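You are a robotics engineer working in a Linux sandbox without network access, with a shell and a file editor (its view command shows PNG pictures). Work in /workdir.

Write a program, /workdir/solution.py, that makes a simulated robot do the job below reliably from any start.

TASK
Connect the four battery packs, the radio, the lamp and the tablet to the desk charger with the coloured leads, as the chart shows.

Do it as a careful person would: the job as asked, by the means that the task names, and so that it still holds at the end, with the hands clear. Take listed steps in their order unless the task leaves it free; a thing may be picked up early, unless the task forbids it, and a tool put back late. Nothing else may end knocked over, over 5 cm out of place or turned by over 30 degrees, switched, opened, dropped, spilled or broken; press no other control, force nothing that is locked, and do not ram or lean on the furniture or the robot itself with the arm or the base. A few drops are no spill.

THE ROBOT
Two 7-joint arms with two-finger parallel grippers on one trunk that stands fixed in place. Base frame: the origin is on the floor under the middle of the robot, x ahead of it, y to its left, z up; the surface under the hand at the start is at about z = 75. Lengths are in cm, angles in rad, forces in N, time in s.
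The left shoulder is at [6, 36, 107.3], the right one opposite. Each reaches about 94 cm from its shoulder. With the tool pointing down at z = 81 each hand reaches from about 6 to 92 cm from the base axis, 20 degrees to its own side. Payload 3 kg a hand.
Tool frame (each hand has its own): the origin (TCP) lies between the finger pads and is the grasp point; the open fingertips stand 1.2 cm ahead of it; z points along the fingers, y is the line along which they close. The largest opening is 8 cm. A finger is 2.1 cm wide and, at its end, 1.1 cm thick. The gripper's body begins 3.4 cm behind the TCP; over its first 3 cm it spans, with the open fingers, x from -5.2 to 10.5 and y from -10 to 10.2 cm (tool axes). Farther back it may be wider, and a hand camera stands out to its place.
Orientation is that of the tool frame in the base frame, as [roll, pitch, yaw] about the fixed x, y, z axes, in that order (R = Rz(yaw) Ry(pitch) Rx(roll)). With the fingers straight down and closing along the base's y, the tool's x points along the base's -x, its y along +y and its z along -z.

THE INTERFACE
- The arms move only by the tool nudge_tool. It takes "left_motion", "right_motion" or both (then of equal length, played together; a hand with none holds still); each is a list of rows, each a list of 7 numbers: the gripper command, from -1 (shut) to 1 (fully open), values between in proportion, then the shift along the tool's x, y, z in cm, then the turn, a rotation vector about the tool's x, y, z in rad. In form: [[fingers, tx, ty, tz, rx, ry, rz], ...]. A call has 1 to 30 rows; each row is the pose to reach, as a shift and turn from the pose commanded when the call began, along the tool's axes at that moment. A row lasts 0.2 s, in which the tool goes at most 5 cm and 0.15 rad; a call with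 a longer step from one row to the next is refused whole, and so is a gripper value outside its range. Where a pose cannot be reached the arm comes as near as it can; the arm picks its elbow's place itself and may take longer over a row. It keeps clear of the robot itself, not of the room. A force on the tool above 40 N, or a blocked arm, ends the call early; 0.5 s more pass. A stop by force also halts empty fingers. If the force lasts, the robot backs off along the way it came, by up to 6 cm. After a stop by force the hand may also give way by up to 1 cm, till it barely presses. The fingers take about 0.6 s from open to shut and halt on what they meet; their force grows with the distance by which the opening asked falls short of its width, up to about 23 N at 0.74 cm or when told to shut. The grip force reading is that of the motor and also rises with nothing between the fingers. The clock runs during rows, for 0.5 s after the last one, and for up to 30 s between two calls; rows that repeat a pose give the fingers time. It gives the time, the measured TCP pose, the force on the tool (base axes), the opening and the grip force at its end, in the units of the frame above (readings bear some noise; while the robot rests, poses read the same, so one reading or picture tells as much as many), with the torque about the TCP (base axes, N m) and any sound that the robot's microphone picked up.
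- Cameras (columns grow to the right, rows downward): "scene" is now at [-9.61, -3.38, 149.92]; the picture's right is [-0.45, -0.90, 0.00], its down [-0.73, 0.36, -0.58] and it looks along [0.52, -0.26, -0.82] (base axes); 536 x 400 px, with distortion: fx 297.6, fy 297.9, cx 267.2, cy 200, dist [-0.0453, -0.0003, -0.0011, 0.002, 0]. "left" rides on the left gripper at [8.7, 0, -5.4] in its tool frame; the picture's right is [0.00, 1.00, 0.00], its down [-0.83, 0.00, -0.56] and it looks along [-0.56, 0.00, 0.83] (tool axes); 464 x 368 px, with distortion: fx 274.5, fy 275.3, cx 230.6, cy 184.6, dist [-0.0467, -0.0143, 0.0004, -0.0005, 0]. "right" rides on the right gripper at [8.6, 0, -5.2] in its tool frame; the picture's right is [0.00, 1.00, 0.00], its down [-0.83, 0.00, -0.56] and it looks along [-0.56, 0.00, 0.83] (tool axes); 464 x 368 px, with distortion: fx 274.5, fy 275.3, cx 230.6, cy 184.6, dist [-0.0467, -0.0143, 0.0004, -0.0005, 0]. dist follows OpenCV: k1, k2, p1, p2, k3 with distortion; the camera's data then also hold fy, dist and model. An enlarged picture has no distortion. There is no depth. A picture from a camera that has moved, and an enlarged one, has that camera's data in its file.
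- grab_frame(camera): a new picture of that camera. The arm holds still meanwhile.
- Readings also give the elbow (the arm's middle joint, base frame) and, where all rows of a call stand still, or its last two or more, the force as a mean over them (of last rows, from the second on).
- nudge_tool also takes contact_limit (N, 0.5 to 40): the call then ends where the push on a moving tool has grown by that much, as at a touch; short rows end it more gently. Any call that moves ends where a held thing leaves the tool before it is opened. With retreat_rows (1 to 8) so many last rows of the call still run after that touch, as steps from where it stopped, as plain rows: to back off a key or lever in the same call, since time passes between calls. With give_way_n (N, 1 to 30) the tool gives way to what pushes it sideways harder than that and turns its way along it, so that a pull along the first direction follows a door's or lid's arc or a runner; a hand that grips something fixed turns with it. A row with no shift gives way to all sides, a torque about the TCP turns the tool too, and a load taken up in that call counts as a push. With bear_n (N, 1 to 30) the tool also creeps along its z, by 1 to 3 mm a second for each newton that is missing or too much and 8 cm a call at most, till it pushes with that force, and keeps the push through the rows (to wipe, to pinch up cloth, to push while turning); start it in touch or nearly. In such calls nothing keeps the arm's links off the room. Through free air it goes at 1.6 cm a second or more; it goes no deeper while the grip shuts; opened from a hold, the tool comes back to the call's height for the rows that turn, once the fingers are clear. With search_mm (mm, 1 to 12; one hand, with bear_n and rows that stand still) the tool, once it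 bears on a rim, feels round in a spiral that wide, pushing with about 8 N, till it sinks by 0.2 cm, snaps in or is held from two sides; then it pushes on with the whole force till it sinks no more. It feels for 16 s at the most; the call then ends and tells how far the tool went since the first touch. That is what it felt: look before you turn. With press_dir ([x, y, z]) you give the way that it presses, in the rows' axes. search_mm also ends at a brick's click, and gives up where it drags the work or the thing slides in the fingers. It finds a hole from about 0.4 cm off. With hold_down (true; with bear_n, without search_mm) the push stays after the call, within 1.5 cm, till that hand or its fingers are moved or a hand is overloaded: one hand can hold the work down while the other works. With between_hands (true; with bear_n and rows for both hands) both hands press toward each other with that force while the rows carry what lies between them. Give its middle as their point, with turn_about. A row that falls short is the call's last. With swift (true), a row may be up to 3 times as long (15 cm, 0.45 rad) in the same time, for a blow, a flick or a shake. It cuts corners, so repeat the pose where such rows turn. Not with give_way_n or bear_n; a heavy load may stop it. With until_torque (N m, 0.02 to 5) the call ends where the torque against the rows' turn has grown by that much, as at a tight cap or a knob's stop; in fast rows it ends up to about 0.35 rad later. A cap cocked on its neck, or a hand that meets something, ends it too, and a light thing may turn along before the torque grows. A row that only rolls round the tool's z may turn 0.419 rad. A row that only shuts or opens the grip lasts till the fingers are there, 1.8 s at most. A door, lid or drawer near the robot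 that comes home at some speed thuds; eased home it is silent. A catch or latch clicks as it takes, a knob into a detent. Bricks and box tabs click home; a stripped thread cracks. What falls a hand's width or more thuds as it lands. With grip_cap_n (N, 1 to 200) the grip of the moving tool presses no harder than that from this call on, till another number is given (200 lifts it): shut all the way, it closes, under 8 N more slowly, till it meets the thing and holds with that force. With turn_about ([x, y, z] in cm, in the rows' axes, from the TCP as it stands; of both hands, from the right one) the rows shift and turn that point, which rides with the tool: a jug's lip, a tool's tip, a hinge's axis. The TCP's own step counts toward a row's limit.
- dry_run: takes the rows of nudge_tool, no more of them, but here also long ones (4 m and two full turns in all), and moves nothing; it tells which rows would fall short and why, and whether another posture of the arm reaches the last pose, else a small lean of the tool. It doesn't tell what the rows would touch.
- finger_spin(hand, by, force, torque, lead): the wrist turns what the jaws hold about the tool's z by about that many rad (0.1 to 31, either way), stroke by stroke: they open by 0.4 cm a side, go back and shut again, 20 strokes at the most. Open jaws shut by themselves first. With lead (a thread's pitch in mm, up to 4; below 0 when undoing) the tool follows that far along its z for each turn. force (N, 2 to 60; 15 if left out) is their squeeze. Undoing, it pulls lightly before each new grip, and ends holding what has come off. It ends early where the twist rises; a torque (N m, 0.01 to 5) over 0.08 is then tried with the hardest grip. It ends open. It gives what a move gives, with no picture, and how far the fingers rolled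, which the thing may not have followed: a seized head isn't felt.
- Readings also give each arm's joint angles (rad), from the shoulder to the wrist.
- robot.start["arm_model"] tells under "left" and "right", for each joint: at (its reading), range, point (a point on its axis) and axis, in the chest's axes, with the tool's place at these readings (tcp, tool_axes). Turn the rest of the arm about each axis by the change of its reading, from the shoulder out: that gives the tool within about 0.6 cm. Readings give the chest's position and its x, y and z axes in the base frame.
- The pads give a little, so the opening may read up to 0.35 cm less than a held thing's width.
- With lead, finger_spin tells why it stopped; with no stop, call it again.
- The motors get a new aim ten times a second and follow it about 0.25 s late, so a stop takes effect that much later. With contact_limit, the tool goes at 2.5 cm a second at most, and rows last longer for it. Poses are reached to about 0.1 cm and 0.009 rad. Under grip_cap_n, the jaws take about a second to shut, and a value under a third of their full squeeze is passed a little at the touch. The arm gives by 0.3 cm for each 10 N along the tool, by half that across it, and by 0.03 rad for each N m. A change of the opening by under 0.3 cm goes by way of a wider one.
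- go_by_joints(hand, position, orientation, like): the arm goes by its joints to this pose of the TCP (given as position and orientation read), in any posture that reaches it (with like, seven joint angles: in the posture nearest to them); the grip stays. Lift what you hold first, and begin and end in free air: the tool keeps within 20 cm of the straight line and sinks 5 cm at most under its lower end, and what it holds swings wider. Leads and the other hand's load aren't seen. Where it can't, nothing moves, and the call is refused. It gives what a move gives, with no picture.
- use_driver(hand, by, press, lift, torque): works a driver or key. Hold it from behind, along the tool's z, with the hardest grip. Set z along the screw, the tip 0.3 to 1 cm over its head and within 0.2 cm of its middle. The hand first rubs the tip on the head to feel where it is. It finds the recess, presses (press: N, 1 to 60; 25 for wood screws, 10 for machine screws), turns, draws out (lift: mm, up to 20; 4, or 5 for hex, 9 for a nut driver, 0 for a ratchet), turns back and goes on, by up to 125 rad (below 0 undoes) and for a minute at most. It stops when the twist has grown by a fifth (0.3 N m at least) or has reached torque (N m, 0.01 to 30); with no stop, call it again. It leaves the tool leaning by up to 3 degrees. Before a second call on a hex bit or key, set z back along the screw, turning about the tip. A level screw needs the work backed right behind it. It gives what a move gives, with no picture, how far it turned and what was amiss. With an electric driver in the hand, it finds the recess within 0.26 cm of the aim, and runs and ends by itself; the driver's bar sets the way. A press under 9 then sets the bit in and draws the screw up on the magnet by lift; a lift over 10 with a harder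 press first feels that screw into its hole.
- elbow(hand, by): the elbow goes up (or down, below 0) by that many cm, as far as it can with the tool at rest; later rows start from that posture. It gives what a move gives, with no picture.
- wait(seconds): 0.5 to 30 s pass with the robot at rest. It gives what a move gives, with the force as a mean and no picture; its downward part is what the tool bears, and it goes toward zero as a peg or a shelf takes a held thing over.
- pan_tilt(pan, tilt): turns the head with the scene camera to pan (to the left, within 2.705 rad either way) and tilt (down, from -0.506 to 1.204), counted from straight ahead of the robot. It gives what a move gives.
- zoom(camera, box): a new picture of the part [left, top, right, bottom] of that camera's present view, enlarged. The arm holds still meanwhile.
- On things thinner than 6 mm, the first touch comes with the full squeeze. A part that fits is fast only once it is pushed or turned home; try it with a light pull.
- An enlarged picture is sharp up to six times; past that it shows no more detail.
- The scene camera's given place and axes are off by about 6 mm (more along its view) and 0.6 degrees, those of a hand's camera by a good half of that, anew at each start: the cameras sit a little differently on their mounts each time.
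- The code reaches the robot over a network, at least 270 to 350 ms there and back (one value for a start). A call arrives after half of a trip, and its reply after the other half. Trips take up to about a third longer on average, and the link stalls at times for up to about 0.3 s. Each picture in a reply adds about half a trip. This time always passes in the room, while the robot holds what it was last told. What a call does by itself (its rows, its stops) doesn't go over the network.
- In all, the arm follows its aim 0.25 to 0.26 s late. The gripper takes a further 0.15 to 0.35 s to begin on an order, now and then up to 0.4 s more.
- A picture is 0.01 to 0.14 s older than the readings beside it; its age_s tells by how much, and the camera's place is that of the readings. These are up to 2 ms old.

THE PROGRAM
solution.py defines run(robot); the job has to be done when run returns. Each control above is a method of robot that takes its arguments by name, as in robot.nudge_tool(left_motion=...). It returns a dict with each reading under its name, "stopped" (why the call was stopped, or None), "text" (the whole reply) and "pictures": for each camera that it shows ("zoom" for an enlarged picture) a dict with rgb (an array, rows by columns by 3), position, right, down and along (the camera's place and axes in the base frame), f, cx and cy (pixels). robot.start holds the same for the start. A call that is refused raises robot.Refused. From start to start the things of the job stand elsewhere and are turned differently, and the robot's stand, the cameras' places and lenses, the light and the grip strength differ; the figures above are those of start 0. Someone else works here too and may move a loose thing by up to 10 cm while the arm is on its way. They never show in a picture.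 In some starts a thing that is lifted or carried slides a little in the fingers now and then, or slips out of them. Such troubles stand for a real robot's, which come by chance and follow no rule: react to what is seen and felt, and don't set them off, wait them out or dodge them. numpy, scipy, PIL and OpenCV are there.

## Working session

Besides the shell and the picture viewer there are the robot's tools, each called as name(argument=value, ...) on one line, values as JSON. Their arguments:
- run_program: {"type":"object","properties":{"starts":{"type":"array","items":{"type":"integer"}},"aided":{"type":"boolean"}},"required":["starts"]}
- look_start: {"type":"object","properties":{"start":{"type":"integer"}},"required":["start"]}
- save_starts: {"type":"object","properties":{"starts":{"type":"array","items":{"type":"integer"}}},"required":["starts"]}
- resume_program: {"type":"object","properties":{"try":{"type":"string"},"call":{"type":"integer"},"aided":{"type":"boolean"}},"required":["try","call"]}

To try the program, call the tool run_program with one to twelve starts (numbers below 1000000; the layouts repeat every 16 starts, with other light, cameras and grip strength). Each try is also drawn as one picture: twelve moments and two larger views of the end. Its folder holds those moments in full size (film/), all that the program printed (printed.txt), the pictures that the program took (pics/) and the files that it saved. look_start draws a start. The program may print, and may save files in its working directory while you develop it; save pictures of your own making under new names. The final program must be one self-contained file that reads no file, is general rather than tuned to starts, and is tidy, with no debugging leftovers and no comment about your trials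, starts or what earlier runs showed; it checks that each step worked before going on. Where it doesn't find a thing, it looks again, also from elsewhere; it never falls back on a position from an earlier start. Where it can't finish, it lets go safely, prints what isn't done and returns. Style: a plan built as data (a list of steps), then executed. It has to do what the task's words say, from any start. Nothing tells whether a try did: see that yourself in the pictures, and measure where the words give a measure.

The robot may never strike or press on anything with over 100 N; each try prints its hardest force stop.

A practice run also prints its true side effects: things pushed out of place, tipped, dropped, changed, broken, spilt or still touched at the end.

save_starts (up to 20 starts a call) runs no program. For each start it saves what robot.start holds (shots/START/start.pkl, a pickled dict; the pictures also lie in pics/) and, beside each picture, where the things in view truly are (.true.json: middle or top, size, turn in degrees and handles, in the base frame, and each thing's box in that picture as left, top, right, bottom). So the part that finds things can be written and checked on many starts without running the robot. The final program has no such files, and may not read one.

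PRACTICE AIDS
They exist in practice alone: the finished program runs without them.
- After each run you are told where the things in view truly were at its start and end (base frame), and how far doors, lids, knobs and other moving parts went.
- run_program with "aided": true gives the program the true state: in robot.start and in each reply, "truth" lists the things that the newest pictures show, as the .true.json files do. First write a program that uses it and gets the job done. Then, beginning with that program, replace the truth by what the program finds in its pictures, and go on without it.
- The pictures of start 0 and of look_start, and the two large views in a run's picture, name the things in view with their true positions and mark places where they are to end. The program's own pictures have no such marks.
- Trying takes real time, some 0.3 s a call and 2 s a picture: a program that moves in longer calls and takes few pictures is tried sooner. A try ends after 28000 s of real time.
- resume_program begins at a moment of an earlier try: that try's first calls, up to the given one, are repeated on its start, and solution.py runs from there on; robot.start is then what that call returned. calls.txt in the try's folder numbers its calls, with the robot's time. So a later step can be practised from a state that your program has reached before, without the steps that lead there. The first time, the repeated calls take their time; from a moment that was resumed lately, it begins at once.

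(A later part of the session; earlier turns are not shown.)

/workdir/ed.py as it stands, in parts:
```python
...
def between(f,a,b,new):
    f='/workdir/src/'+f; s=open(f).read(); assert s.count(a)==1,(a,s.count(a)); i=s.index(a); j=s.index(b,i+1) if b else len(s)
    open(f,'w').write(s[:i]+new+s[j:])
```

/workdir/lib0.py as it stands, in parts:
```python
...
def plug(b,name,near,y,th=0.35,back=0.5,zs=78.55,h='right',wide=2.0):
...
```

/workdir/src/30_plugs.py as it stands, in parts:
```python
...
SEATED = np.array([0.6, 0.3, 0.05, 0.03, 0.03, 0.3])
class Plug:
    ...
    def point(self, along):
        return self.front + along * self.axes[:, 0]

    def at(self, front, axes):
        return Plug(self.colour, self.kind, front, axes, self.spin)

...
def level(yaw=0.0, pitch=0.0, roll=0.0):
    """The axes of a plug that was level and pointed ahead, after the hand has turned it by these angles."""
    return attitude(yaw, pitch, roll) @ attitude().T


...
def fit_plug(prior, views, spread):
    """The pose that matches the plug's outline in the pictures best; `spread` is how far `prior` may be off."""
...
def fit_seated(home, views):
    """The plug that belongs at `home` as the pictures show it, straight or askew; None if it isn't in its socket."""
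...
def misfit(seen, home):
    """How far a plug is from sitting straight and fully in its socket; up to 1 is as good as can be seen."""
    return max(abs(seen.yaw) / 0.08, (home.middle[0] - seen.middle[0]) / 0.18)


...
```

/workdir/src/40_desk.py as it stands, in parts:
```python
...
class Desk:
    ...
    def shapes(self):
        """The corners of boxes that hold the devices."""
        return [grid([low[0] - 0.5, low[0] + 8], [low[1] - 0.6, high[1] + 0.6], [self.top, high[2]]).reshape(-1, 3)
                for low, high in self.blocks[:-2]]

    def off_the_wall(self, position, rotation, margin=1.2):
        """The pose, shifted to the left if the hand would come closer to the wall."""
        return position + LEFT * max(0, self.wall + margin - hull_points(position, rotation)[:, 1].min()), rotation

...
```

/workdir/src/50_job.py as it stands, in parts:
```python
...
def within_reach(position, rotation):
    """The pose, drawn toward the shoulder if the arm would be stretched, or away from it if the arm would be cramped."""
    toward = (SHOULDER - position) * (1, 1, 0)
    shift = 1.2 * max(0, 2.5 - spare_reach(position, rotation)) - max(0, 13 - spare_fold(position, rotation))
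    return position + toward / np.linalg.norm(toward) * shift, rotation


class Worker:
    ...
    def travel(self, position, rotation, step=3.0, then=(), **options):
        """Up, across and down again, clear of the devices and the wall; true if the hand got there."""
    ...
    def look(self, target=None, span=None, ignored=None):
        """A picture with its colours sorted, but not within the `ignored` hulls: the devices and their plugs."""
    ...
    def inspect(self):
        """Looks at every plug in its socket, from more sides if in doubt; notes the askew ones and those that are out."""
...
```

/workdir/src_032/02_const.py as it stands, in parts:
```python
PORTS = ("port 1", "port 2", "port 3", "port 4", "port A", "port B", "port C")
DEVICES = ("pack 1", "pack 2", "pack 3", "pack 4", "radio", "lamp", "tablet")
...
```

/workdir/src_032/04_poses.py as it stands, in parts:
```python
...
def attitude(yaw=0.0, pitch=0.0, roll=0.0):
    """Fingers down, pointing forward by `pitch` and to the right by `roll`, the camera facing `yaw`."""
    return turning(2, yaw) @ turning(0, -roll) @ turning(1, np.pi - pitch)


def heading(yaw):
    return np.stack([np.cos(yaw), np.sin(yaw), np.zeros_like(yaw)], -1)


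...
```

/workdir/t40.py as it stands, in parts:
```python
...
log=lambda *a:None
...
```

```bash
cd /workdir && cat src/40_desk.py
```

```text
# ---------------------------------------------------------------- the desk

SHOULDER = np.array([6.0, -36.0, 107.3])
SOCKET_HEIGHT, CABLE_LENGTH, WALL_BESIDE_TABLET, WALL_BESIDE_PACKS = 3.6, 38.5, 8.9, 68.0

# first and last socket of a thing, how far it reaches beyond them, how far behind the faces it begins, its height
BLOCKS = (("pack 1", "pack 4", 2.0, 0.0, 7.2), ("port 1", "port C", 2.8, 0.0, 6.7), ("radio", "radio", 4.2, 0.0, 8.6),
          ("lamp", "lamp", 3.2, 0.0, 5.6), ("lamp", "lamp", 1.0, 0.3, 11.3), ("lamp", "lamp", 2.0, 0.6, 11.3),
          ("lamp", "lamp", 3.0, 1.2, 11.3), ("tablet", "tablet", 4.4, 0.0, 6.0),
          ("tablet", "tablet", 4.4, 1.7, 7.0), ("tablet", "tablet", 4.4, 3.2, 8.3), ("tablet", "tablet", 4.4, 4.5, 9.8),
          ("pack 1", "tablet", 0.0, 11.0, 32.0))

# turns of a plug (yaw, pitch, roll) with which it still goes into its socket, the straightest first
LEANS = ((0, 0, 0), (0, 0.04, 0), (0, 0, -0.07), (-0.06, 0, 0.06), (-0.11, 0, 0.12), (-0.12, 0, 0.14),
         (0, 0.09, 0), (0, 0.04, -0.13), (-0.12, 0.04, 0.14), (-0.1, 0.07, 0.15))


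def hand_hull():
    """Points on the gripper's body, its camera and the wrist, in the tool frame."""
    middle = ((1.6, 2.35), (2.45, 2.5), (3.45, 3.0), (4.25, 3.65), (5.2, 4.55), (5.2, 7.0))
    sides = ((1.6, 2.55), (2.5, 2.9), (3.3, 3.3), (4.3, 4.3), (4.6, 5.3), (4.6, 7.0))
    ends = ((1.6, 3.0), (2.5, 3.3), (3.25, 4.05), (4.0, 5.0), (4.0, 7.5))
    body = [(side * x, y, -back) for y in np.linspace(-9.6, 9.6, 17) for side in (1, -1)
            for x, back in (middle if abs(y) < 2.5 else sides if abs(y) < 7 else ends)]
    camera = [(x, y, -back) for x, back in ((8.0, 3.9), (10.4, 5.55), (10.4, 8.0)) for y in (-2.5, 0, 2.5)]
    wrist = [heading(np.arange(12) * np.pi / 6) * radius - back * UP for radius, back in ((6.0, 14), (7.5, 23))]
    return np.concatenate([body, camera, grid([-2, 2], [-10.2, 10.2], -9).reshape(-1, 3), *wrist])


HULL = hand_hull()


def hull_points(positions, rotations):
    return positions[..., None, :] + HULL @ np.swapaxes(rotations, -1, -2)


def finger_points(positions, rotations, openings):
    """Points on the fingers, for one pose or for many."""
    finger = np.array([(x, y, z) for x in (-PAD_HALF_WIDTH, PAD_HALF_WIDTH)
                       for y, z in ((0, PAD_REACH), (FINGER_THICKNESS, PAD_REACH), (0, 0), (1.4, 0), (2.4, -1.6))])
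    finger = finger + np.multiply.outer(openings, LEFT / 2)[..., None, :]
    return positions[..., None, :] + np.concatenate([finger, finger * (1, -1, 1)], -2) @ np.swapaxes(rotations, -1, -2)


def spare_reach(positions, rotations):
    """How much farther the arm could stretch."""
    along = rotations[..., 2]
    wrist = positions - 21.0 * along - SHOULDER
    ahead = (wrist * along).sum(-1)
    return 71.0 - np.hypot(np.sqrt((wrist * wrist).sum(-1) - ahead * ahead) - 8.8, ahead)


def spare_fold(positions, rotations):
    """How much closer to the shoulder the wrist could come."""
    return np.linalg.norm((positions - 21.0 * rotations[..., 2] - SHOULDER)[..., :2], axis=-1) - 19.5


class Desk:
    """The devices and the wall as the sockets place them, and what is plugged in."""

    def __init__(self, sockets):
        self.sockets, self.plugged, self.lying = sockets, {}, {}
        self.face, _, height = np.median(list(sockets.values()), 0)
        self.top, self.wall = height - SOCKET_HEIGHT, sockets["tablet"][1] - WALL_BESIDE_TABLET
        self.edge = sockets["pack 1"][1] + 8.5
        self.table = grid(np.arange(self.face - 33, self.face - 0.4, MAP_STEP),
                          np.arange(self.wall + 0.2, self.edge, MAP_STEP), self.top)
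        self.leads = {colour: np.zeros(self.table.shape[:2], np.float32) for colour in COLOURS}
        self.loops = {}
        self.blocks = [((self.face + behind, sockets[last][1] - beyond, 0),
                        (self.face + 40, sockets[first][1] + beyond, self.top + tall))
                       for first, last, beyond, behind, tall in BLOCKS]
        self.blocks.append(((-100, -200, 0), (200, self.wall, 300)))

    def room(self, positions, rotations, openings, plugs=None):
        """How far the hand stays from the devices, the wall and these plugs, or else all that are in their sockets."""
        points = np.concatenate([hull_points(positions, rotations), finger_points(positions, rotations, openings)], -2)
        blocks = list(self.blocks)
        for plug in self.plugged.values() if plugs is None else plugs:
            corners = plug.corners()
            blocks.append(((corners[:, 0].min() - BOOT_LENGTH, corners[:, 1].min(), 0), corners.max(0)))
        points = np.moveaxis(points, -1, 0).astype(np.float32, order="C")
        room = np.inf
        for low, high in np.array(blocks, np.float32):
            x, y, z = (np.maximum(start - along, along - end) for along, start, end in zip(points, low, high))
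            room = np.minimum(room, np.maximum(np.maximum(x, y), z).min(-1))
        return room

    def shapes(self):
        """The corners of boxes that hold the devices."""
        return [grid([low[0] - 0.5, low[0] + 8], [low[1] - 0.6, high[1] + 0.6], [self.top, high[2]]).reshape(-1, 3)
                for low, high in self.blocks[:-2]]

    def off_the_wall(self, position, rotation, margin=1.2):
        """The pose, shifted to the left if the hand would come closer to the wall."""
        return position + LEFT * max(0, self.wall + margin - hull_points(position, rotation)[:, 1].min()), rotation

    def way_in(self, held, socket):
        """The number of the first lean with which the hand can bring the held plug home, or None."""
        for number, lean in enumerate(LEANS):
            position, rotation = held.hand_pose(self.sockets[socket], level(*lean))
            clear = hull_points(position, rotation)[:, 2].min() > self.top + 0.6 and spare_reach(position, rotation) > 0
            if clear and self.room(position, rotation, held.width, plugs=()) > 0.2:
                return number
        return None

    def around(self, place, reach):
        """The slices of the table's grid within `reach` of a place."""
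        middle = (place[:2] - self.table[0, 0, :2]) / MAP_STEP
        return tuple(slice(int(np.clip(at - reach / MAP_STEP, 0, size - 2)), int(max(2, at + reach / MAP_STEP)))
                     for at, size in zip(middle, self.table.shape))

    def note_leads(self, view):
        """Takes over from a picture from above where the leads lie."""
        blocked, seen = view.sample(self.table + 0.3 * UP, view.blocked)
        seen &= blocked == 0
        pixels = view.project(self.table + 0.3 * UP).astype(np.float32)
        for colour, lead in self.leads.items():
            lead[seen] = cv2.remap(view.masks[colour], pixels, None, cv2.INTER_LINEAR)[seen]

    def cuts(self, colour):
        """A map of where this lead is seen cut in two, as by another one that lies on it."""
        pieces, count = ndimage.label(self.leads[colour] > (0.6 if colour == "black" else 0.35), np.ones((3, 3)))
        pieces *= (np.bincount(pieces.ravel()) > (130 if colour == "black" else 60))[pieces]
        return ndimage.maximum_filter(pieces, 17) > ndimage.minimum_filter(np.where(pieces, pieces, count + 1), 17)

    def loop(self, sockets):
        """Points along a lead as it will lie when it is in both sockets."""
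        ends = np.array([self.sockets[socket] for socket in sockets])
        half = abs(ends[0, 1] - ends[1, 1]) / 2
        depth = np.sqrt(max(9, 2 * (CABLE_LENGTH / np.pi) ** 2 - half ** 2))
        return ends.mean(0) - 3.3 * FORWARD - (depth, half, 0) * heading(np.linspace(-np.pi / 2, np.pi / 2, 40))

    def expect_loop(self, colour, sockets):
        line = np.round((self.loop(sockets) - self.table[0, 0])[:, 1::-1] / MAP_STEP).astype(np.int32)
        self.loops[colour] = cv2.polylines(np.zeros_like(self.leads[colour]), [line], False, 1.0, 4)

    def sweep(self, sockets, ys):
        """How far before the faces a lead in these sockets can come to lie, at these places along the row."""
        first, second = (self.sockets[socket][1] for socket in sockets)
        half = abs(first - second) / 2
        share = np.maximum(0, 1 - ((ys - (first + second) / 2) / (half + 4)) ** 2)
        return (share > 0) * (3.3 + np.sqrt(share * ((CABLE_LENGTH / 2) ** 2 - half ** 2 - SOCKET_HEIGHT ** 2)))

    def intrusion(self, leads, points):
        """How far these points on the table lie within the loops of leads, each given by its sockets."""
        depth = np.max([np.zeros(points.shape[:-1]), *(self.sweep(sockets, points[..., 1]) for sockets in leads)], 0)
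        return np.where(depth > 0, points[..., 0] - (self.face - depth), -np.inf)

    def look_up(self, image, points):
        """The values of a map of the table at these points."""
        at = np.round((points[..., :2] - self.table[0, 0, :2]) / MAP_STEP).astype(int)
        at = np.clip(at, 0, np.array(image.shape) - 1)
        return image[at[..., 0], at[..., 1]]

    def spots(self, depth, step):
        """Places on the table, clear of the devices and the wall, up to `depth` before the sockets."""
        return grid(np.arange(self.face - depth, self.face - 7, step), np.arange(self.wall + 11.5, self.edge - 4, step),
                    self.top).reshape(-1, 3)

    def crowding(self, colour, places):
        """How bad these places are for a plug: other leads lie or will lie there, or the hand has little room."""
        others = sum(lead + 0.5 * self.loops[other] for other, lead in self.leads.items() if other != colour)
        crowd = ndimage.uniform_filter(others, (45, 45)) + 0.5 * ndimage.uniform_filter(others, (20, 20))
        return (60 * self.look_up(crowd, places) + 2 * np.maximum(0, self.wall + 13 - places[:, 1])
                + 1.5 * np.maximum(0, places[:, 0] - (self.face - 8))
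                + 0.06 * np.maximum(0, 8 - spare_fold(places - 0.7 * FORWARD, attitude(0, 0.45))) ** 2)

    def free_spot(self, colour, near, anchor):
        """A place for a plug in the open, near a place and not too far from the plug at `anchor`, if there is one."""
        spots = self.spots(23, 0.5)
        cost = self.crowding(colour, spots) + 0.25 * np.linalg.norm((spots - near)[:, :2], axis=1)
        if anchor is not None:
            cost += np.maximum(0, np.linalg.norm(spots - anchor, axis=1) - 0.7 * CABLE_LENGTH)
        return spots[cost.argmin()]

    def parking_spot(self, plug, leads, others):
        """A place behind a plug for it to wait, outside the loops of `leads` and apart from the `others`."""
        spots = self.spots(25, 0.5)
        cost = self.crowding(plug.colour, spots) + np.abs(spots - plug.middle) @ (0.15, 0.3, 0)
        cost += 3 * np.maximum(0, self.intrusion(leads, spots + 2.4 * FORWARD))
        for other in others:
            apart = (spots - other.middle)[:, :2]
            if other.colour == plug.colour:
                cost += 1.5 * np.maximum(0, 4.5 - apart[:, 1] * np.sign(plug.middle[1] - other.middle[1]))
            else:
                cost += 2 * np.maximum(0, 4.5 - np.linalg.norm(apart, axis=1))
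        return spots[cost.argmin()]
```

```bash
cd /workdir && grep -h CHECK runs/033_start*/log.txt | awk '{n=$2; c=$3; for(i=1;i<=NF;i++){ if($i=="iou") io=$(i+1); if ($i ~ /^m[01]\./) m=substr($i,2)}; if (io<0.85) print n,c,m,io}' | sort | uniq -c | sort -k3,3 -k5,5n | head -50; cat t42.py
```

```text
      1 1 black 0.00 0.00
      1 2 black 0.00 0.00
      1 3 black 0.00 0.00
      1 1 black 0.41 0.83
      1 1 black 0.41 0.84
      4 0 blue 0.00 0.00
      1 0 red 0.00 0.00
      1 1 red 0.00 0.00
      1 2 red 0.00 0.00
      1 3 red 0.00 0.00
      1 0 yellow 0.00 0.00
      1 1 yellow 0.00 0.00
      1 2 yellow 0.00 0.00
      1 3 yellow 0.00 0.00
exec(open('t40.py').read().split("WIDE=")[0])
def one(d):
    tint=pickle.load(open(f'runs/{d}/tint.pkl','rb')); desk=Desk(pickle.load(open(f'runs/{d}/desk.pkl','rb'))[1]); res=[]; views={}; per={}
    for pic,s,c,k in checks(d):
        if pic not in views:
            v=V(d,pic); v.hidden=v.hidden[:4]+desk.shapes(); views[pic]=v.sort_colours(tint,desk.table[::5,::5])
        L=per.setdefault((s,c,k),[])
        if L and L[-1][-1]==pic-1: L[-1].append(pic)
        else: L.append([pic])
    for (s,c,k),L in per.items():
        home=Plug(c,k,desk.sockets[s],np.eye(3))
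        for pics in L:
            out=[]
            for n in range(len(pics)):
                seen=fit_seated(home,[views[p] for p in pics[:n+1]]); out.append(seen and (round(seen.overlap,2),round(misfit(seen,home),1)))
                if seen and misfit(seen,home)<=1: break
            else:
                extra=''
                if seen:
                    try: r=plan_press(desk,seen,s); extra=f"{(Rotation.from_matrix(r[0]@np.diag([-1.,1,-1])).as_euler('ZXY')*[1,-1,-1]).round(2)} op {r[1]:.1f}"
                    except Trouble: extra='NO PRESS'
                res.append(f"{d[:3]}_{d[9:]} {pics} {s} {[o and tuple(map(float,o)) for o in out]} {extra}")
    return res
if __name__=='__main__':
    ds=[d[5:] for d in sorted(glob.glob('runs/028_start*')+glob.glob('runs/03[12]_start*')) if glob.glob(d+'/pics/*.png')]
    print('\n'.join(sum(Pool(2).map(one,ds),[])))
```

```bash
cd /workdir && cat > e9.py <<'EOF'
from ed import *
between('30_plugs.py','def fit_seated','def misfit','''def fit_seated(home, view):
    """The plug that belongs at `home` as a picture shows it, straight or askew; None if it isn't seen in its socket."""
    guesses = [home.at(home.front - abs(yaw) * heading(yaw), level(yaw)) for yaw in (0.0, 0.35, -0.35)]
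    seen = max((fit_plug(guess, [view], SEATED) for guess in guesses), key=lambda plug: plug.overlap)
    log("CHECK", seen, f"iou {seen.overlap:.2f}", seen.front - home.front)  #DBG
    return seen if seen.overlap > 0.72 and np.linalg.norm(seen.point(0.4) - home.point(0.3)) < 0.55 else None


''')
between('50_job.py','    def inspect(self)','    def press_home','''    def inspect(self):
        """Looks at every plug in its socket, from more sides if it isn't seen; notes those that are askew or out."""
        desk, self.askew, self.hand.heard_pop = self.desk, {}, False
        for group in (DEVICES[:4], PORTS[:4], PORTS[4:], DEVICES[4:6], DEVICES[6:]):
            unseen = [socket for socket in group if socket in desk.plugged]
            for offset, pitch in (((1.5, 0, 13), -0.25), ((3, 0, 16), 0.1), ((0, 3, 21), 0.0)):
                with contextlib.suppress(Awkward):
                    unseen = unseen and self.check_seats(unseen, offset, pitch)
            for socket in unseen:
                log("OUT", socket)  #DBG
                del desk.plugged[socket]

    def check_seats(self, sockets, offset, pitch):
        """Takes a picture of the plugs in these sockets and notes the askew ones; gives the sockets that look empty."""
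        desk = self.desk
        middle = np.mean([desk.plugged[socket].middle for socket in sockets], 0)
        self.travel(*desk.off_the_wall(*within_reach(middle + offset, attitude(0, pitch))), opening=8)
        view = self.look(middle, 18, desk.shapes())
        fits = {socket: fit_seated(desk.plugged[socket], view) for socket in sockets}
        self.askew.update({socket: seen for socket, seen in fits.items() if seen and misfit(seen, desk.plugged[socket]) > 1})
        log("ASKEW", {s: self.askew[s] for s in sockets if s in self.askew}) if set(sockets) & set(self.askew) else 0  #DBG
        return [socket for socket, seen in fits.items() if not seen]

''')
EOF
cat ed.py; python e9.py; cat t40.py | head -30; ./mv.sh 032_start222 705 790 150 | grep -v grasp
```

```text
def sub(f,*pairs):
    f='/workdir/src/'+f; s=open(f).read()
    for a,b in zip(pairs[::2],pairs[1::2]):
        assert s.count(a)==1,(f,a,s.count(a)); s=s.replace(a,b)
    open(f,'w').write(s)
def between(f,a,b,new):
    f='/workdir/src/'+f; s=open(f).read(); assert s.count(a)==1,(a,s.count(a)); i=s.index(a); j=s.index(b,i+1) if b else len(s)
    open(f,'w').write(s[:i]+new+s[j:])
from dev import *
from multiprocessing import Pool
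log=lambda *a:None
def checks(d):
    pic=None; out=[]
    for l in open(f'runs/{d}/log.txt'):
        p=re.match(r'\s+PIC (\d+)',l)
        if p: pic=int(p[1])
        m=re.match(r'CHECK (.*?) (\w+) (round|flat|small) ',l)
        if m: out.append((pic,m[1],m[2],m[3]))
    return out
WIDE=np.array([0.6,0.3,0.05,0.03,0.03,0.3])
def fit(prior,view):
    seen=fit_plug(prior,[view],WIDE)
    o=Outline(view,seen,0.6)
    if len(o.own)<80: return seen,0,o.visible
    pair=np.array([0.5-0.5*np.tanh(o.distance(seen)/0.06),o.own])
    return seen,pair.min(0).sum()/(pair.max(0).sum()+1e-6),o.visible
def one(d):
    tint=pickle.load(open(f'runs/{d}/tint.pkl','rb')); desk=Desk(pickle.load(open(f'runs/{d}/desk.pkl','rb'))[1]); res=[]; views={}
    for pic,s,c,k in checks(d):
        if pic not in views:
            v=V(d,pic); v.hidden=v.hidden[:4]+desk.shapes(); views[pic]=v.sort_colours(tint,desk.table[::5,::5])
        v=views[pic]
        fits=[fit(Plug(c,k,desk.sockets[s]-out*heading(y),level(y)),v) for y,out in ((0,0),(0.35,0.4),(-0.35,0.4))]
        seen,iou,vis=max(fits,key=lambda f:f[1])
        res.append((d,pic,s,c,iou,vis,*(seen.front-desk.sockets[s])[:2],seen.yaw,*(seen.point(-seen.length)-desk.sockets[s]+seen.length*FORWARD)[:2],*(v.position-desk.sockets[s])))
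    return res
if __name__=='__main__':
    ds=[d[5:] for d in sorted(glob.glob('runs/02[78]_start*')+glob.glob('runs/03[12]_start*')) if glob.glob(d+'/pics/*.png')]
 found {'pack 2': black round [40.95 1.37 75.62] y0.59 m0.80}
TROUBLE another lead lies on its cable
 swing 2 1.48 [36.21 -2.54 97.72]
 747s reach [40.77 -1.47 91.59] [-0. -0. -0.24]  F [-0.9, 0.0, 0.4] w 7.99 q [2.0, 0.6, -1.3, 2.2, 0.8, 1.1, 0.2] 
 749s reach [40.79 -1.57 91.75] [-0. 0. -0.25]  F [-0.4, -0.6, 1.1] w 7.99 q [1.9, 0.4, -1.2, 2.3, 0.6, 1.0, 0.3] 
 750s reach [40.86 -1.59 91.74] [-0. 0. -0.26]  F [0.2, -0.3, 0.1] w 7.99 q [1.6, 0.3, -0.9, 2.3, 0.4, 1.0, 0.4] 
 752s reach [36.27 -2.59 97.77] [-0. -0. -0.25]  F [0.1, -0.1, -0.5] w 7.99 q [1.7, -0.1, -0.9, 2.4, 0.1, 1.0, 0.7] 
 PIC 52 look
 drag 3.8668718360802092 7 [34.66 -3.7 76.29] -> [ 27.52 -10.12 74.99] 0.72 1.6
 swing 0 0.34 [34.66 -3.7 80.79]
 760s reach [34.74 -3.77 80.72] [ 0.98 0. -0. ]  F [0.6, 0.2, 0.1] w 1.57 q [1.6, 0.3, -0.6, 2.6, 0.5, 0.3, -0.5] 
 762s close_on [34.66 -3.74 77.71] [ 0.98 0. -0. ]  F [-0.3, 0.5, 0.6] w 1.57 q [1.4, 0.4, -0.5, 2.6, 0.7, 0.3, -0.6] 
 765s settle [34.66 -3.64 76.24] [ 0.98 -0.01 -0. ]  F [-0.3, 1.2, 0.2] w 1.57 q [1.4, 0.5, -0.4, 2.5, 0.8, 0.3, -0.7] 
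 767s close_on [34.65 -3.64 76.24] [ 0.98 -0.01 -0. ]  F [0.4, -1.1, 0.1] w 0.25 q [1.4, 0.5, -0.4, 2.5, 0.8, 0.3, -0.7] 
 773s drag_out [ 27.5 -10.14 77.59] [ 0.72 -0. 0. ]  F [-0.1, 0.6, -0.1] w 0.25 q [1.5, 0.3, -0.4, 2.8, 0.9, 0.1, -0.5] 
 774s drag_out [ 27.52 -10.1 76.69] [ 0.72 -0. 0. ]  F [0.0, 1.0, -0.1] w 0.25 q [1.4, 0.3, -0.3, 2.8, 1.0, 0.1, -0.6] 
 777s let_go [ 27.51 -10.09 76.7 ] [ 0.72 -0. 0. ]  F [-0.8, 0.0, -0.3] w 1.26 q [1.4, 0.3, -0.3, 2.8, 1.0, 0.1, -0.6] 
 779s let_go [ 27.46 -10.08 78.93] [ 0.72 -0. 0. ]  F [-0.6, -1.0, 0.6] w 1.26 q [1.6, 0.2, -0.5, 2.8, 0.7, 0.2, -0.4] 
STEP deliver pack 2 black misses 1
 781s look_down [ 27.53 -10.14 83. ] [0.72 0. 0. ]  F [0.1, 0.0, 0.0] w 1.26 q [1.9, -0.0, -1.0, 2.9, -0.1, 0.2, 0.2] 
 swing 0 0.7 [ 34. -10.12 82.99]
 785s reach [ 33.96 -10.1 83. ] [ 0. -0. -0.11]  F [-0.1, 0.1, -0.4] w 8.02 q [1.8, 0.2, -1.0, 2.7, 0.5, 0.5, 0.3] 
 787s reach [35.18 -5.61 91.81] [ 0. -0.01 -0.25]  F [0.4, -0.3, 0.8] w 8.02 q [2.0, -0.1, -1.2, 2.5, 0.1, 0.8, 0.7] 
 PIC 53 look
 found {'pack 2': black round [32.65 -2.96 75.59] y1.06 m0.81}
 swing 3 0.24 [31.74 -4.57 81.08]
 791s reach [35.18 -5.61 91.8 ] [ 0. -0.01 -0.25]  F [-0.6, 0.7, 0.3] w 2.38 q [2.0, -0.1, -1.2, 2.5, 0.1, 0.8, 0.7] 
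 792s reach [35.08 -5.57 91.73] [ 0. -0. -0.25]  F [0.6, 0.0, 0.1] w 2.38 q [2.2, -0.2, -1.4, 2.5, -0.0, 0.8, 0.8] 
 794s reach [35.09 -5.56 91.73] [ 0. -0. -0.25]  F [0.2, 0.0, 0.5] w 2.38 q [2.2, -0.4, -1.5, 2.5, -0.3, 0.9, 1.0] 
 796s reach [35.07 -5.56 91.75] [ 0. 0. -0.25]  F [-0.2, -1.0, -0.4] w 2.38 q [2.3, -0.6, -1.6, 2.5, -0.6, 1.0, 1.2] 
 799s reach [31.75 -4.67 81.08] [ 1.06 -0. 0.35]  F [0.2, -0.7, -0.1] w 2.38 q [2.6, -0.7, -2.0, 2.6, -1.9, 0.4, 1.2] 
 PIC 54 look
 second look black round [32.49 -2.91 75.59] y1.11 m0.76 black round [32.52 -2.91 75.59] y1.11 m0.76
 803s close_on [31.59 -4.81 78.01] [ 1.11 -0. 0.35]  F [-0.9, -1.0, -0.5] w 2.38 q [2.6, -0.8, -2.1, 2.6, -2.0, 0.5, 1.1] 
 806s settle [31.61 -4.68 76.63] [ 1.11 -0. 0.35]  F [-0.5, -0.2, -0.7] w 2.38 q [2.6, -0.9, -2.1, 2.6, -2.1, 0.5, 1.1] 
 808s close_on [31.61 -4.68 76.63] [ 1.11 -0. 0.35]  F [0.4, 0.6, 0.0] w 0.98 q [2.6, -0.9, -2.1, 2.6, -2.1, 0.5, 1.1] 
 810s pick [31.6 -4.73 78.41] [ 1.11 -0. 0.35]  F [0.1, -0.2, -0.7] w 0.98 q [2.5, -0.9, -2.1, 2.6, -2.0, 0.5, 1.1] 
 swing 1 0.45 [34. -4.76 82.99]
 813s reach [31.6 -4.69 83.04] [ 1.11 -0. 0.35]  F [-0.3, 0.1, -0.6] w 0.98 q [2.4, -0.7, -1.9, 2.7, -1.8, 0.4, 1.0] 
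 814s reach [31.58 -4.76 83.03] [ 1.11 -0. 0.35]  F [-0.9, 0.4, 0.2] w 0.98 q [2.4, -0.7, -1.9, 2.7, -1.8, 0.4, 1.0] 
 817s reach [33.98 -4.75 83.01] [ 0. -0. -0.1]  F [0.0, 0.2, -0.9] w 0.98 q [2.5, -0.7, -1.9, 2.5, -1.0, 0.8, 1.5] 
 swing 1 -0.18 [43.52 10.32 82.99]
 swing 1 -0.18 [43.52 10.32 82.99]
TROUBLE the arm can't get there clear of the wall and of itself
 swing 2 -0.34 [33.32 -4.62 78.98]
 swing 0 0.48 [34. -4.62 82.99]
 820s reach [33.99 -4.69 83.01] [ 0. -0. -0.1]  F [-0.6, 0.0, 0.0] w 0.98 q [2.5, -0.7, -1.9, 2.5, -1.0, 0.8, 1.5] 
 swing 2 -0.34 [33.32 -4.62 78.98]
 825s lower [33.98 -4.6 77.42] [ 0. -0. -0.1]  F [0.5, 0.6, 1.2] w 0.98 q [2.7, -0.8, -2.1, 2.5, -1.2, 0.7, 1.6] STOP
 828s let_go [33.99 -4.7 77.44] [ 0. -0. -0.1]  F [0.0, 0.4, 0.5] w 1.9 q [2.7, -0.8, -2.1, 2.5, -1.2, 0.7, 1.6] 
 829s let_go [33.93 -4.64 79.6 ] [ 0. -0. -0.1]  F [0.0, -0.9, -0.9] w 1.9 q [2.6, -0.8, -2.0, 2.5, -1.1, 0.7, 1.6] 
STEP deliver pack 2 black misses 0
 831s look_down [33.96 -4.69 83.03] [ 0. -0. -0.1]  F [-0.9, 0.0, 0.1] w 1.9 q [2.5, -0.7, -1.9, 2.5, -1.0, 0.8, 1.5] 
 swing 0 0.35 [36.49 -4.6 91.72]
 834s reach [36.51 -4.67 91.78] [-0. 0. -0.26]  F [0.8, 0.3, 0.1] w 7.99 q [2.3, -0.8, -1.6, 2.4, -0.7, 1.1, 1.3] 
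 PIC 55 look
```

```bash
cd /workdir && cat src/05_arm.py src/06_hand.py; grep -n "swing\|TROUBLE\|UNWIND\|reach \[" runs/032_start222/log.txt | awk -F: '$1>790 && $1<900' | sed 's/ \+/ /g; s/err \[[^]]*\]//; s/F \[[^]]*\]//' | cut -c1-140 | head -50
```

```text
# ---------------------------------------------------------------- arm

JOINT_MARGINS = np.array([0.6, 0.5, 0.6, 0.2, 0.45, 0.35, 0.45])
EASY_POSTURE, WRIST = np.array([0.8, 0.3, -0.8, 2.3, 0.4, 0.8, -0.3]), 5
SWING_STEP, SWING_STEPS = 0.15, 24


class Arm:
    """Foresees the arm's postures, many at once; like the robot, it moves the joints as little as it can."""

    def __init__(self, start, side):
        model, chest = start["arm_model"][side], np.array(start["chest axes"], float)
        self.zero, self.ends = np.array(model["at"], float), np.array(model["range"], float)
        self.points = np.array([*model["point"], model["tcp"]], float) @ chest + start["chest position"]
        self.axes, self.tool = np.array(model["axis"], float) @ chest, (np.array(model["tool_axes"], float) @ chest).T
        self.ends[WRIST, 0] = 0.0  # the hand would flip over if the wrist passed through straight
        self.wall = -np.inf

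    def frames(self, postures):
        """The joints' points and axes, and the tool's position and rotation."""
        point, rotation = np.tile(self.points[0], (len(postures), 1)), np.tile(np.eye(3), (len(postures), 1, 1))
        points, axes = [], []
        for link, axis, angle in zip(np.diff(self.points, axis=0), self.axes, (postures - self.zero).T[..., None, None]):
            points.append(point)
            axes.append(rotation @ axis)
            cross = np.cross(np.eye(3), axis)
            rotation = rotation @ (np.eye(3) + np.sin(angle) * cross + (1 - np.cos(angle)) * cross @ cross)
            point = point + rotation @ link
        return np.stack(points, 1), np.stack(axes, 1), point, rotation @ self.tool

    def toward(self, postures, position, rotation, drift=0.0):
        """One step of the joints toward a pose; `drift` is followed as far as it leaves the tool at rest."""
        points, axes, tool, tool_axes = self.frames(postures)
        rates = np.concatenate([np.cross(axes, tool[:, None] - points) / 30, axes], -1)
        error = np.c_[(position - tool) / 30, np.cross(tool_axes, rotation, axis=-2).sum(-1) / 2]
        error -= ((drift + np.zeros_like(postures))[:, None] @ rates)[:, 0]
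        step = rates @ np.linalg.solve(rates.transpose(0, 2, 1) @ rates + 1e-5 * np.eye(6), error[..., None])
        return postures + drift + np.clip(step[..., 0], -0.5, 0.5)

    def track(self, postures, poses):
        """The postures along the poses."""
        way = []
        for pose in poses:
            postures = self.toward(self.toward(postures, *pose), *pose)
            way.append(postures)
        return np.array(way)

    def slack(self, postures):
        """1 or more for a posture well clear of the wall, the trunk and the joints' ends, 0 where it meets one."""
        flat = postures.reshape(-1, 7)
        points, axes = self.frames(flat)[:2]
        wrist = points[:, 5] + np.multiply.outer((-1, 7), axes[:, 5])
        return np.min([(points[:, 3, 1] - 6 * np.abs(axes[:, 3, 1]) - 7 - self.wall) / 6,
                       (wrist[..., 1].min(0) - 7 - self.wall) / 3,
                       (np.linalg.norm((wrist - points[:, 0])[..., :2], axis=-1).min(0) - 21) / 5,
                       (np.minimum(flat - self.ends[:, 0], self.ends[:, 1] - flat) / JOINT_MARGINS).min(1)],
                      0).reshape(postures.shape[:-1])

    def swings(self, posture):
        """The postures with the same pose of the tool, in a row with this one in its middle."""
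        points, axes, tool, tool_axes = self.frames(posture[None])
        free = np.linalg.svd(np.c_[np.cross(axes[0], tool - points[0]), axes[0]])[0][:, -1]
        rows, drift = [np.array([posture, posture])], np.array([-free, free])
        for _ in range(SWING_STEPS):
            drift = SWING_STEP * drift / np.linalg.norm(drift, axis=1, keepdims=True)
            rows.append(self.toward(self.toward(rows[-1], tool, tool_axes, drift), tool, tool_axes))
            drift = rows[-1] - rows[-2]
        rows = np.array(rows)
        return np.r_[rows[:0:-1, 0], rows[:, 1]]

    def best_swing(self, posture, poses):
        """The postures by which to swing the elbow before going through the poses, and the least slack on the way."""
        slack = self.slack(self.track(posture[None], poses)).min()
        if slack > 1:
            return [], slack
        row = self.swings(posture)
        there = self.slack(row)
        there = np.where(there >= min(0.5, there[SWING_STEPS] - 0.05), np.inf, there - 0.5)
        there = np.r_[np.minimum.accumulate(there[SWING_STEPS::-1])[:0:-1], np.minimum.accumulate(there[SWING_STEPS:])]
        slack = np.minimum(there, ndimage.minimum_filter(self.slack(self.track(row, poses)).min(0), 3))
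        steps = np.arange(len(row)) - SWING_STEPS
        best = np.argmax(np.minimum(slack, 1.3) - 0.012 * np.abs(steps) + 0.1 * (steps == 0))
        count = int(np.ceil(abs(steps[best]) / 3))
        return row[np.linspace(SWING_STEPS, best, count + 1)[1:].round().astype(int)], slack[best]

    def easy_posture(self, pose, near):
        """A posture with slack for this pose, not farther than need be from another one."""
        start = [part[0] for part in self.frames(EASY_POSTURE[None])[2:]]
        row = self.swings(self.track(EASY_POSTURE[None], poses_along(start, [pose], 3.0))[-1, 0])
        return row[np.argmax(np.minimum(self.slack(row), 1) - 0.1 * np.linalg.norm(row - near, axis=1))]
# ---------------------------------------------------------------- hand

class Hand:
    """One arm, moved by poses in the base frame."""

    def __init__(self, robot, side):
        self.robot, self.side, self.arm = robot, side, Arm(robot.start, side)
        self.mount = np.zeros(6)
        self.take(robot.start)
        self.aim = self.position, self.rotation
        self.opening = self.width if self.width > 2 else 0.0
        self.sounds, self.heard_pop = [], False

    def take(self, reply):
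        self.reply = reply
        self.position = np.array(reply[self.side + "_position"], float)
        self.rotation = Rotation.from_euler("xyz", reply[self.side + "_orientation"]).as_matrix()
        self.width = reply[self.side + "_grip_width"]
        self.force = np.array(reply[self.side + "_contact_force"], float)
        self.joints = np.array(reply[self.side + "_joint angles"], float)

    def order(self, control, **arguments):
        try:
            self.take(control(**arguments))
        except self.robot.Refused as refusal:
            raise Awkward(str(refusal)) from refusal
        self.sounds += re.findall(r"\w+", " ".join(re.findall(r"heard: (.*)", self.reply["text"])))
        self.heard_pop |= "pop" in self.sounds

    def play(self, poses, **options):
        """One call through the given poses; true if it ran to its end."""
        start, axes = self.aim
        rows = [[min(1.0, self.opening / 4 - 1), *map(float, axes.T @ (position - start)),
                 *map(float, Rotation.from_matrix(axes.T @ rotation).as_rotvec())] for position, rotation in poses]
        self.order(self.robot.nudge_tool, **{self.side + "_motion": rows}, **options)
        self.aim = poses[-1]
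        log_move(self, options)  #DBG
        astray = np.linalg.norm(self.position - self.aim[0]) > 0.6 or angle_between(self.rotation, self.aim[1]) > 0.05
        if self.reply["stopped"] or astray or "search_mm" in options:
            self.aim = self.position, self.rotation
        return not (self.reply["stopped"] or astray)

    def follow(self, poses, opening=None, rest=1, **options):
        """Goes through the poses and stays at the last one for `rest` rows; true if it got there."""
        if opening is not None:
            self.opening = float(opening)
        poses = poses + poses[-1:] * rest
        self.sounds = []
        return all(self.play(poses[first:first + 30], **options) for first in range(0, len(poses), 30))

    def move(self, *waypoints, step=3.0, **options):
        return self.follow(poses_along(self.aim, waypoints, step), **options)

    def reach(self, clear, *waypoints, step=3.0, then=(), **options):
        """Moves to `clear` and on through the waypoints; at `clear` it swings the elbow if they, or `then`, call for it."""
        first = poses_along(self.aim, [clear], step)
        poses = poses_along(first[-1], waypoints, step)
        swing, slack = self.arm.best_swing(self.arm.track(self.joints[None], first)[-1, 0], poses + poses_along(poses[-1], then, 3.0))
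        if len(swing) or slack < 1: log("    swing", len(swing), round(float(slack), 2), poses[-1][0])  #DBG
        if slack < 0.2:
            raise Awkward("the arm can't get there clear of the wall and of itself")
        if len(swing):
            if not self.follow(first, **options):
                return False
            for posture in swing:
                self.go_by_joints(self.aim, posture)
            first = []
        return self.follow(first + poses, **options)

    def go_by_joints(self, pose, posture):
        self.order(self.robot.go_by_joints, hand=self.side, position=pose[0].tolist(), like=posture.tolist(),
                   orientation=Rotation.from_matrix(pose[1]).as_euler("xyz").tolist())
        log_move(self, {})  #DBG
        self.aim = (self.position, self.rotation) if self.reply["stopped"] else pose

    def shift(self, by, **options):
        return self.move(self.aim[0] + np.asarray(by, float), **options)

    def settle(self, goal=None, **options):
        """Makes up for the little that the hand is off the pose it was sent to, while going on to `goal` if given."""
        (position, rotation), self.aim = self.aim, (self.position, self.rotation)
        return self.move((position if goal is None else goal, rotation), rest=2, **options)

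    def grip(self, opening):
        self.move(self.aim[0], opening=opening, rest=4)

    def fingers(self):
        """The corners of both pads and both fingers' shanks, in the base frame."""
        inner = self.width / 2
        pad = grid([-1.1, 1.1], [inner, inner + 1.45], [-1.3, 1.25]).reshape(-1, 3)
        shank = np.r_[grid([-1.1, 1.1], [inner + 0.5, inner + 1.5], 0).reshape(-1, 3),
                      grid([-1.3, 1.3], [inner + 0.5, inner + 4.2], -3.5).reshape(-1, 3)]
        return [self.position + (part * (1, side, 1)) @ self.rotation.T for part in (pad, shank) for side in (1, -1)]

    def picture(self, target=None, span=None):
        """A picture from the hand's camera: all of it, or enlarged to `span` cm around a target."""
        if target is None:
            picture = self.robot.grab_frame(camera=self.side)["pictures"][self.side]
        else:
            lens = self.robot.start["pictures"][self.side]
            size = np.array(lens["rgb"].shape[1::-1], float)
            seen = ((target - self.position) @ self.rotation - CAMERA_IN_TOOL) @ CAMERA_AXES_IN_TOOL
            half = size / 2 * np.clip(span * lens["f"] / seen[2] / size[0], 1 / 6, 1)
            middle = np.clip(seen[:2] / seen[2] * lens["f"] + (lens["cx"], lens["cy"]), half, size - half)
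            box = [int(edge) for edge in (*(middle - half), *(middle + half))]
            picture = self.robot.zoom(camera=self.side, box=box)["pictures"]["zoom"]
        view = View(picture, self.mount, self.fingers())
        log_picture(view)  #DBG
        return view
796: swing 0 -0.09 [34.7 -3.79 81.08]
797: swing 0 0.39 [34.7 -3.79 82.99]
798: 839s reach [34.71 -3.85 83.06] [-0. -0. -0.1]   w 2.42 q [2.6, -0.7, -1.9, 2.5, -1.0, 0.8, 1.5] 
799: swing 1 0.26 [34.7 -3.79 81.08]
800: 841s reach [34.7 -3.85 83.06] [-0.01 -0. -0.1 ]   w 2.42 q [2.6, -0.7, -1.9, 2.5, -1.0, 0.8, 1.5] 
801: 842s reach [34.71 -3.87 82.93] [ 0.01 -0. -0.1 ]   w 2.42 q [2.5, -1.0, -1.8, 2.5, -1.2, 1.0, 1.6] 
802: 845s reach [34.64 -3.79 81.09] [0.35 0. 0.35]   w 2.42 q [2.6, -0.8, -1.9, 2.6, -1.8, 0.8, 1.8] 
811: swing 1 0.51 [34.66 -3.78 82.99]
812: 858s reach [34.66 -3.79 83.01] [ 0.38 -0. 0.35]   w 1.01 q [2.4, -1.1, -1.8, 2.6, -1.9, 1.0, 1.7] 
813: 860s reach [34.7 -3.79 82.97] [0.39 0. 0.35]   w 1.01 q [2.5, -0.8, -1.8, 2.6, -1.8, 0.8, 1.7] 
814: 862s reach [34.68 -3.79 82.97] [ 0. -0. -0.1]   w 1.0 q [2.5, -0.9, -1.8, 2.5, -1.2, 0.9, 1.6] 
815: swing 0 -0.22 [43.52 10.32 82.99]
816: swing 0 -0.22 [43.52 10.32 82.99]
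817:TROUBLE the arm can't get there clear of the wall and of itself
818: swing 0 -0.3 [33.82 -3.62 78.95]
819: swing 0 0.49 [34. -3.62 82.99]
820: 864s reach [34.02 -3.64 82.98] [ 0. -0. -0.1]   w 1.0 q [2.5, -0.9, -1.8, 2.5, -1.2, 0.9, 1.6] 
821: swing 0 -0.3 [33.82 -3.62 78.95]
827: swing 0 0.26 [36.38 -3.6 91.72]
828: 879s reach [36.35 -3.65 91.7 ] [ 0. 0. -0.25]   w 8.02 q [2.4, -1.0, -1.6, 2.4, -0.9, 1.2, 1.4] 
836: swing 0 0.13 [34.2 -2.51 81.08]
837: swing 0 0.32 [34.2 -2.51 82.99]
838: 884s reach [34.26 -2.62 83.14] [-0. 0.01 -0.1 ]   w 2.35 q [2.5, -0.9, -1.8, 2.5, -1.2, 0.9, 1.6] 
839: swing 1 0.32 [34.2 -2.51 81.08]
840: 885s reach [34.25 -2.62 83.14] [-0. 0.01 -0.1 ]   w 2.35 q [2.5, -0.9, -1.8, 2.5, -1.2, 0.9, 1.6] 
841: 887s reach [34.21 -2.55 82.96] [-0. -0. -0.1]   w 2.35 q [2.5, -1.1, -1.8, 2.4, -1.3, 1.1, 1.7] 
842: 890s reach [34.2 -2.59 81.04] [ 0.44 -0. 0.35]   w 2.35 q [2.5, -1.0, -1.8, 2.6, -1.9, 1.0, 1.7] 
852: swing 2 0.49 [34.23 -2.49 82.99]
853: 905s reach [34.21 -2.48 82.9 ] [0.4 0. 0.48]   w 0.98 q [2.4, -1.3, -1.8, 2.7, -2.1, 1.2, 1.7] 
854: 906s reach [34.22 -2.46 83.03] [ 0.4 -0. 0.48]   w 0.98 q [2.5, -1.0, -1.8, 2.7, -2.0, 1.0, 1.8] 
855: 908s reach [34.23 -2.48 83.04] [0.4 0. 0.48]   w 0.98 q [2.5, -0.8, -1.8, 2.6, -2.0, 0.9, 1.9] 
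856: 910s reach [34.21 -2.53 83.02] [-0. -0. -0.1]   w 0.98 q [2.5, -1.0, -1.8, 2.5, -1.2, 1.0, 1.6] 
857: swing 0 -0.18 [43.52 10.32 82.99]
858: swing 0 -0.18 [43.52 10.32 82.99]
859:TROUBLE the arm can't get there clear of the wall and of itself
860: swing 0 -0.15 [33.32 -2.62 78.92]
861: swing 0 0.51 [34. -2.62 82.99]
862: 913s reach [34.01 -2.63 83.01] [ 0. -0. -0.1]   w 0.98 q [2.5, -1.0, -1.8, 2.5, -1.2, 1.0, 1.6] 
863: swing 0 -0.15 [33.32 -2.62 78.92]
869: swing 0 0.33 [36.26 -2.61 91.72]
870: 928s reach [36.3 -2.61 91.68] [ 0. -0. -0.26]   w 7.95 q [2.4, -1.1, -1.6, 2.3, -0.9, 1.2, 1.5] 
877: swing 1 0.55 [26.82 1.24 91.72]
878: 930s reach [36.31 -2.6 91.67] [ 0. -0. -0.26]   w 7.95 q [2.4, -1.1, -1.6, 2.3, -0.9, 1.2, 1.5] 
879: 932s reach [36.29 -2.6 91.73] [ 0. -0. -0.26]   w 7.95 q [2.4, -0.8, -1.6, 2.4, -0.7, 1.1, 1.3] 
880: 934s reach [26.8 1.2 91.78] [ 0. 0. -0.25]   w 7.95 q [2.5, -0.8, -1.6, 2.5, -0.7, 1.0, 1.5] 
887: swing 5 1.44 [42.09 8.22 97.72]
888: 937s reach [26.8 1.2 91.78] [ 0. -0. -0.25]   w 7.95 q [2.5, -0.8, -1.6, 2.5, -0.7, 1.0, 1.5] 
889: 938s reach [26.8 1.2 91.76] [ 0. 0. -0.25]   w 7.95 q [2.5, -0.5, -1.5, 2.5, -0.4, 0.8, 1.3] 
890: 940s reach [26.84 1.19 91.77] [ 0. 0. -0.25]   w 7.95 q [2.5, -0.3, -1.5, 2.5, -0.2, 0.8, 1.1] 
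891: 941s reach [26.87 1.18 91.72] [ 0. 0. -0.25]   w 7.95 q [2.3, -0.1, -1.3, 2.5, 0.1, 0.8, 0.9] 
```

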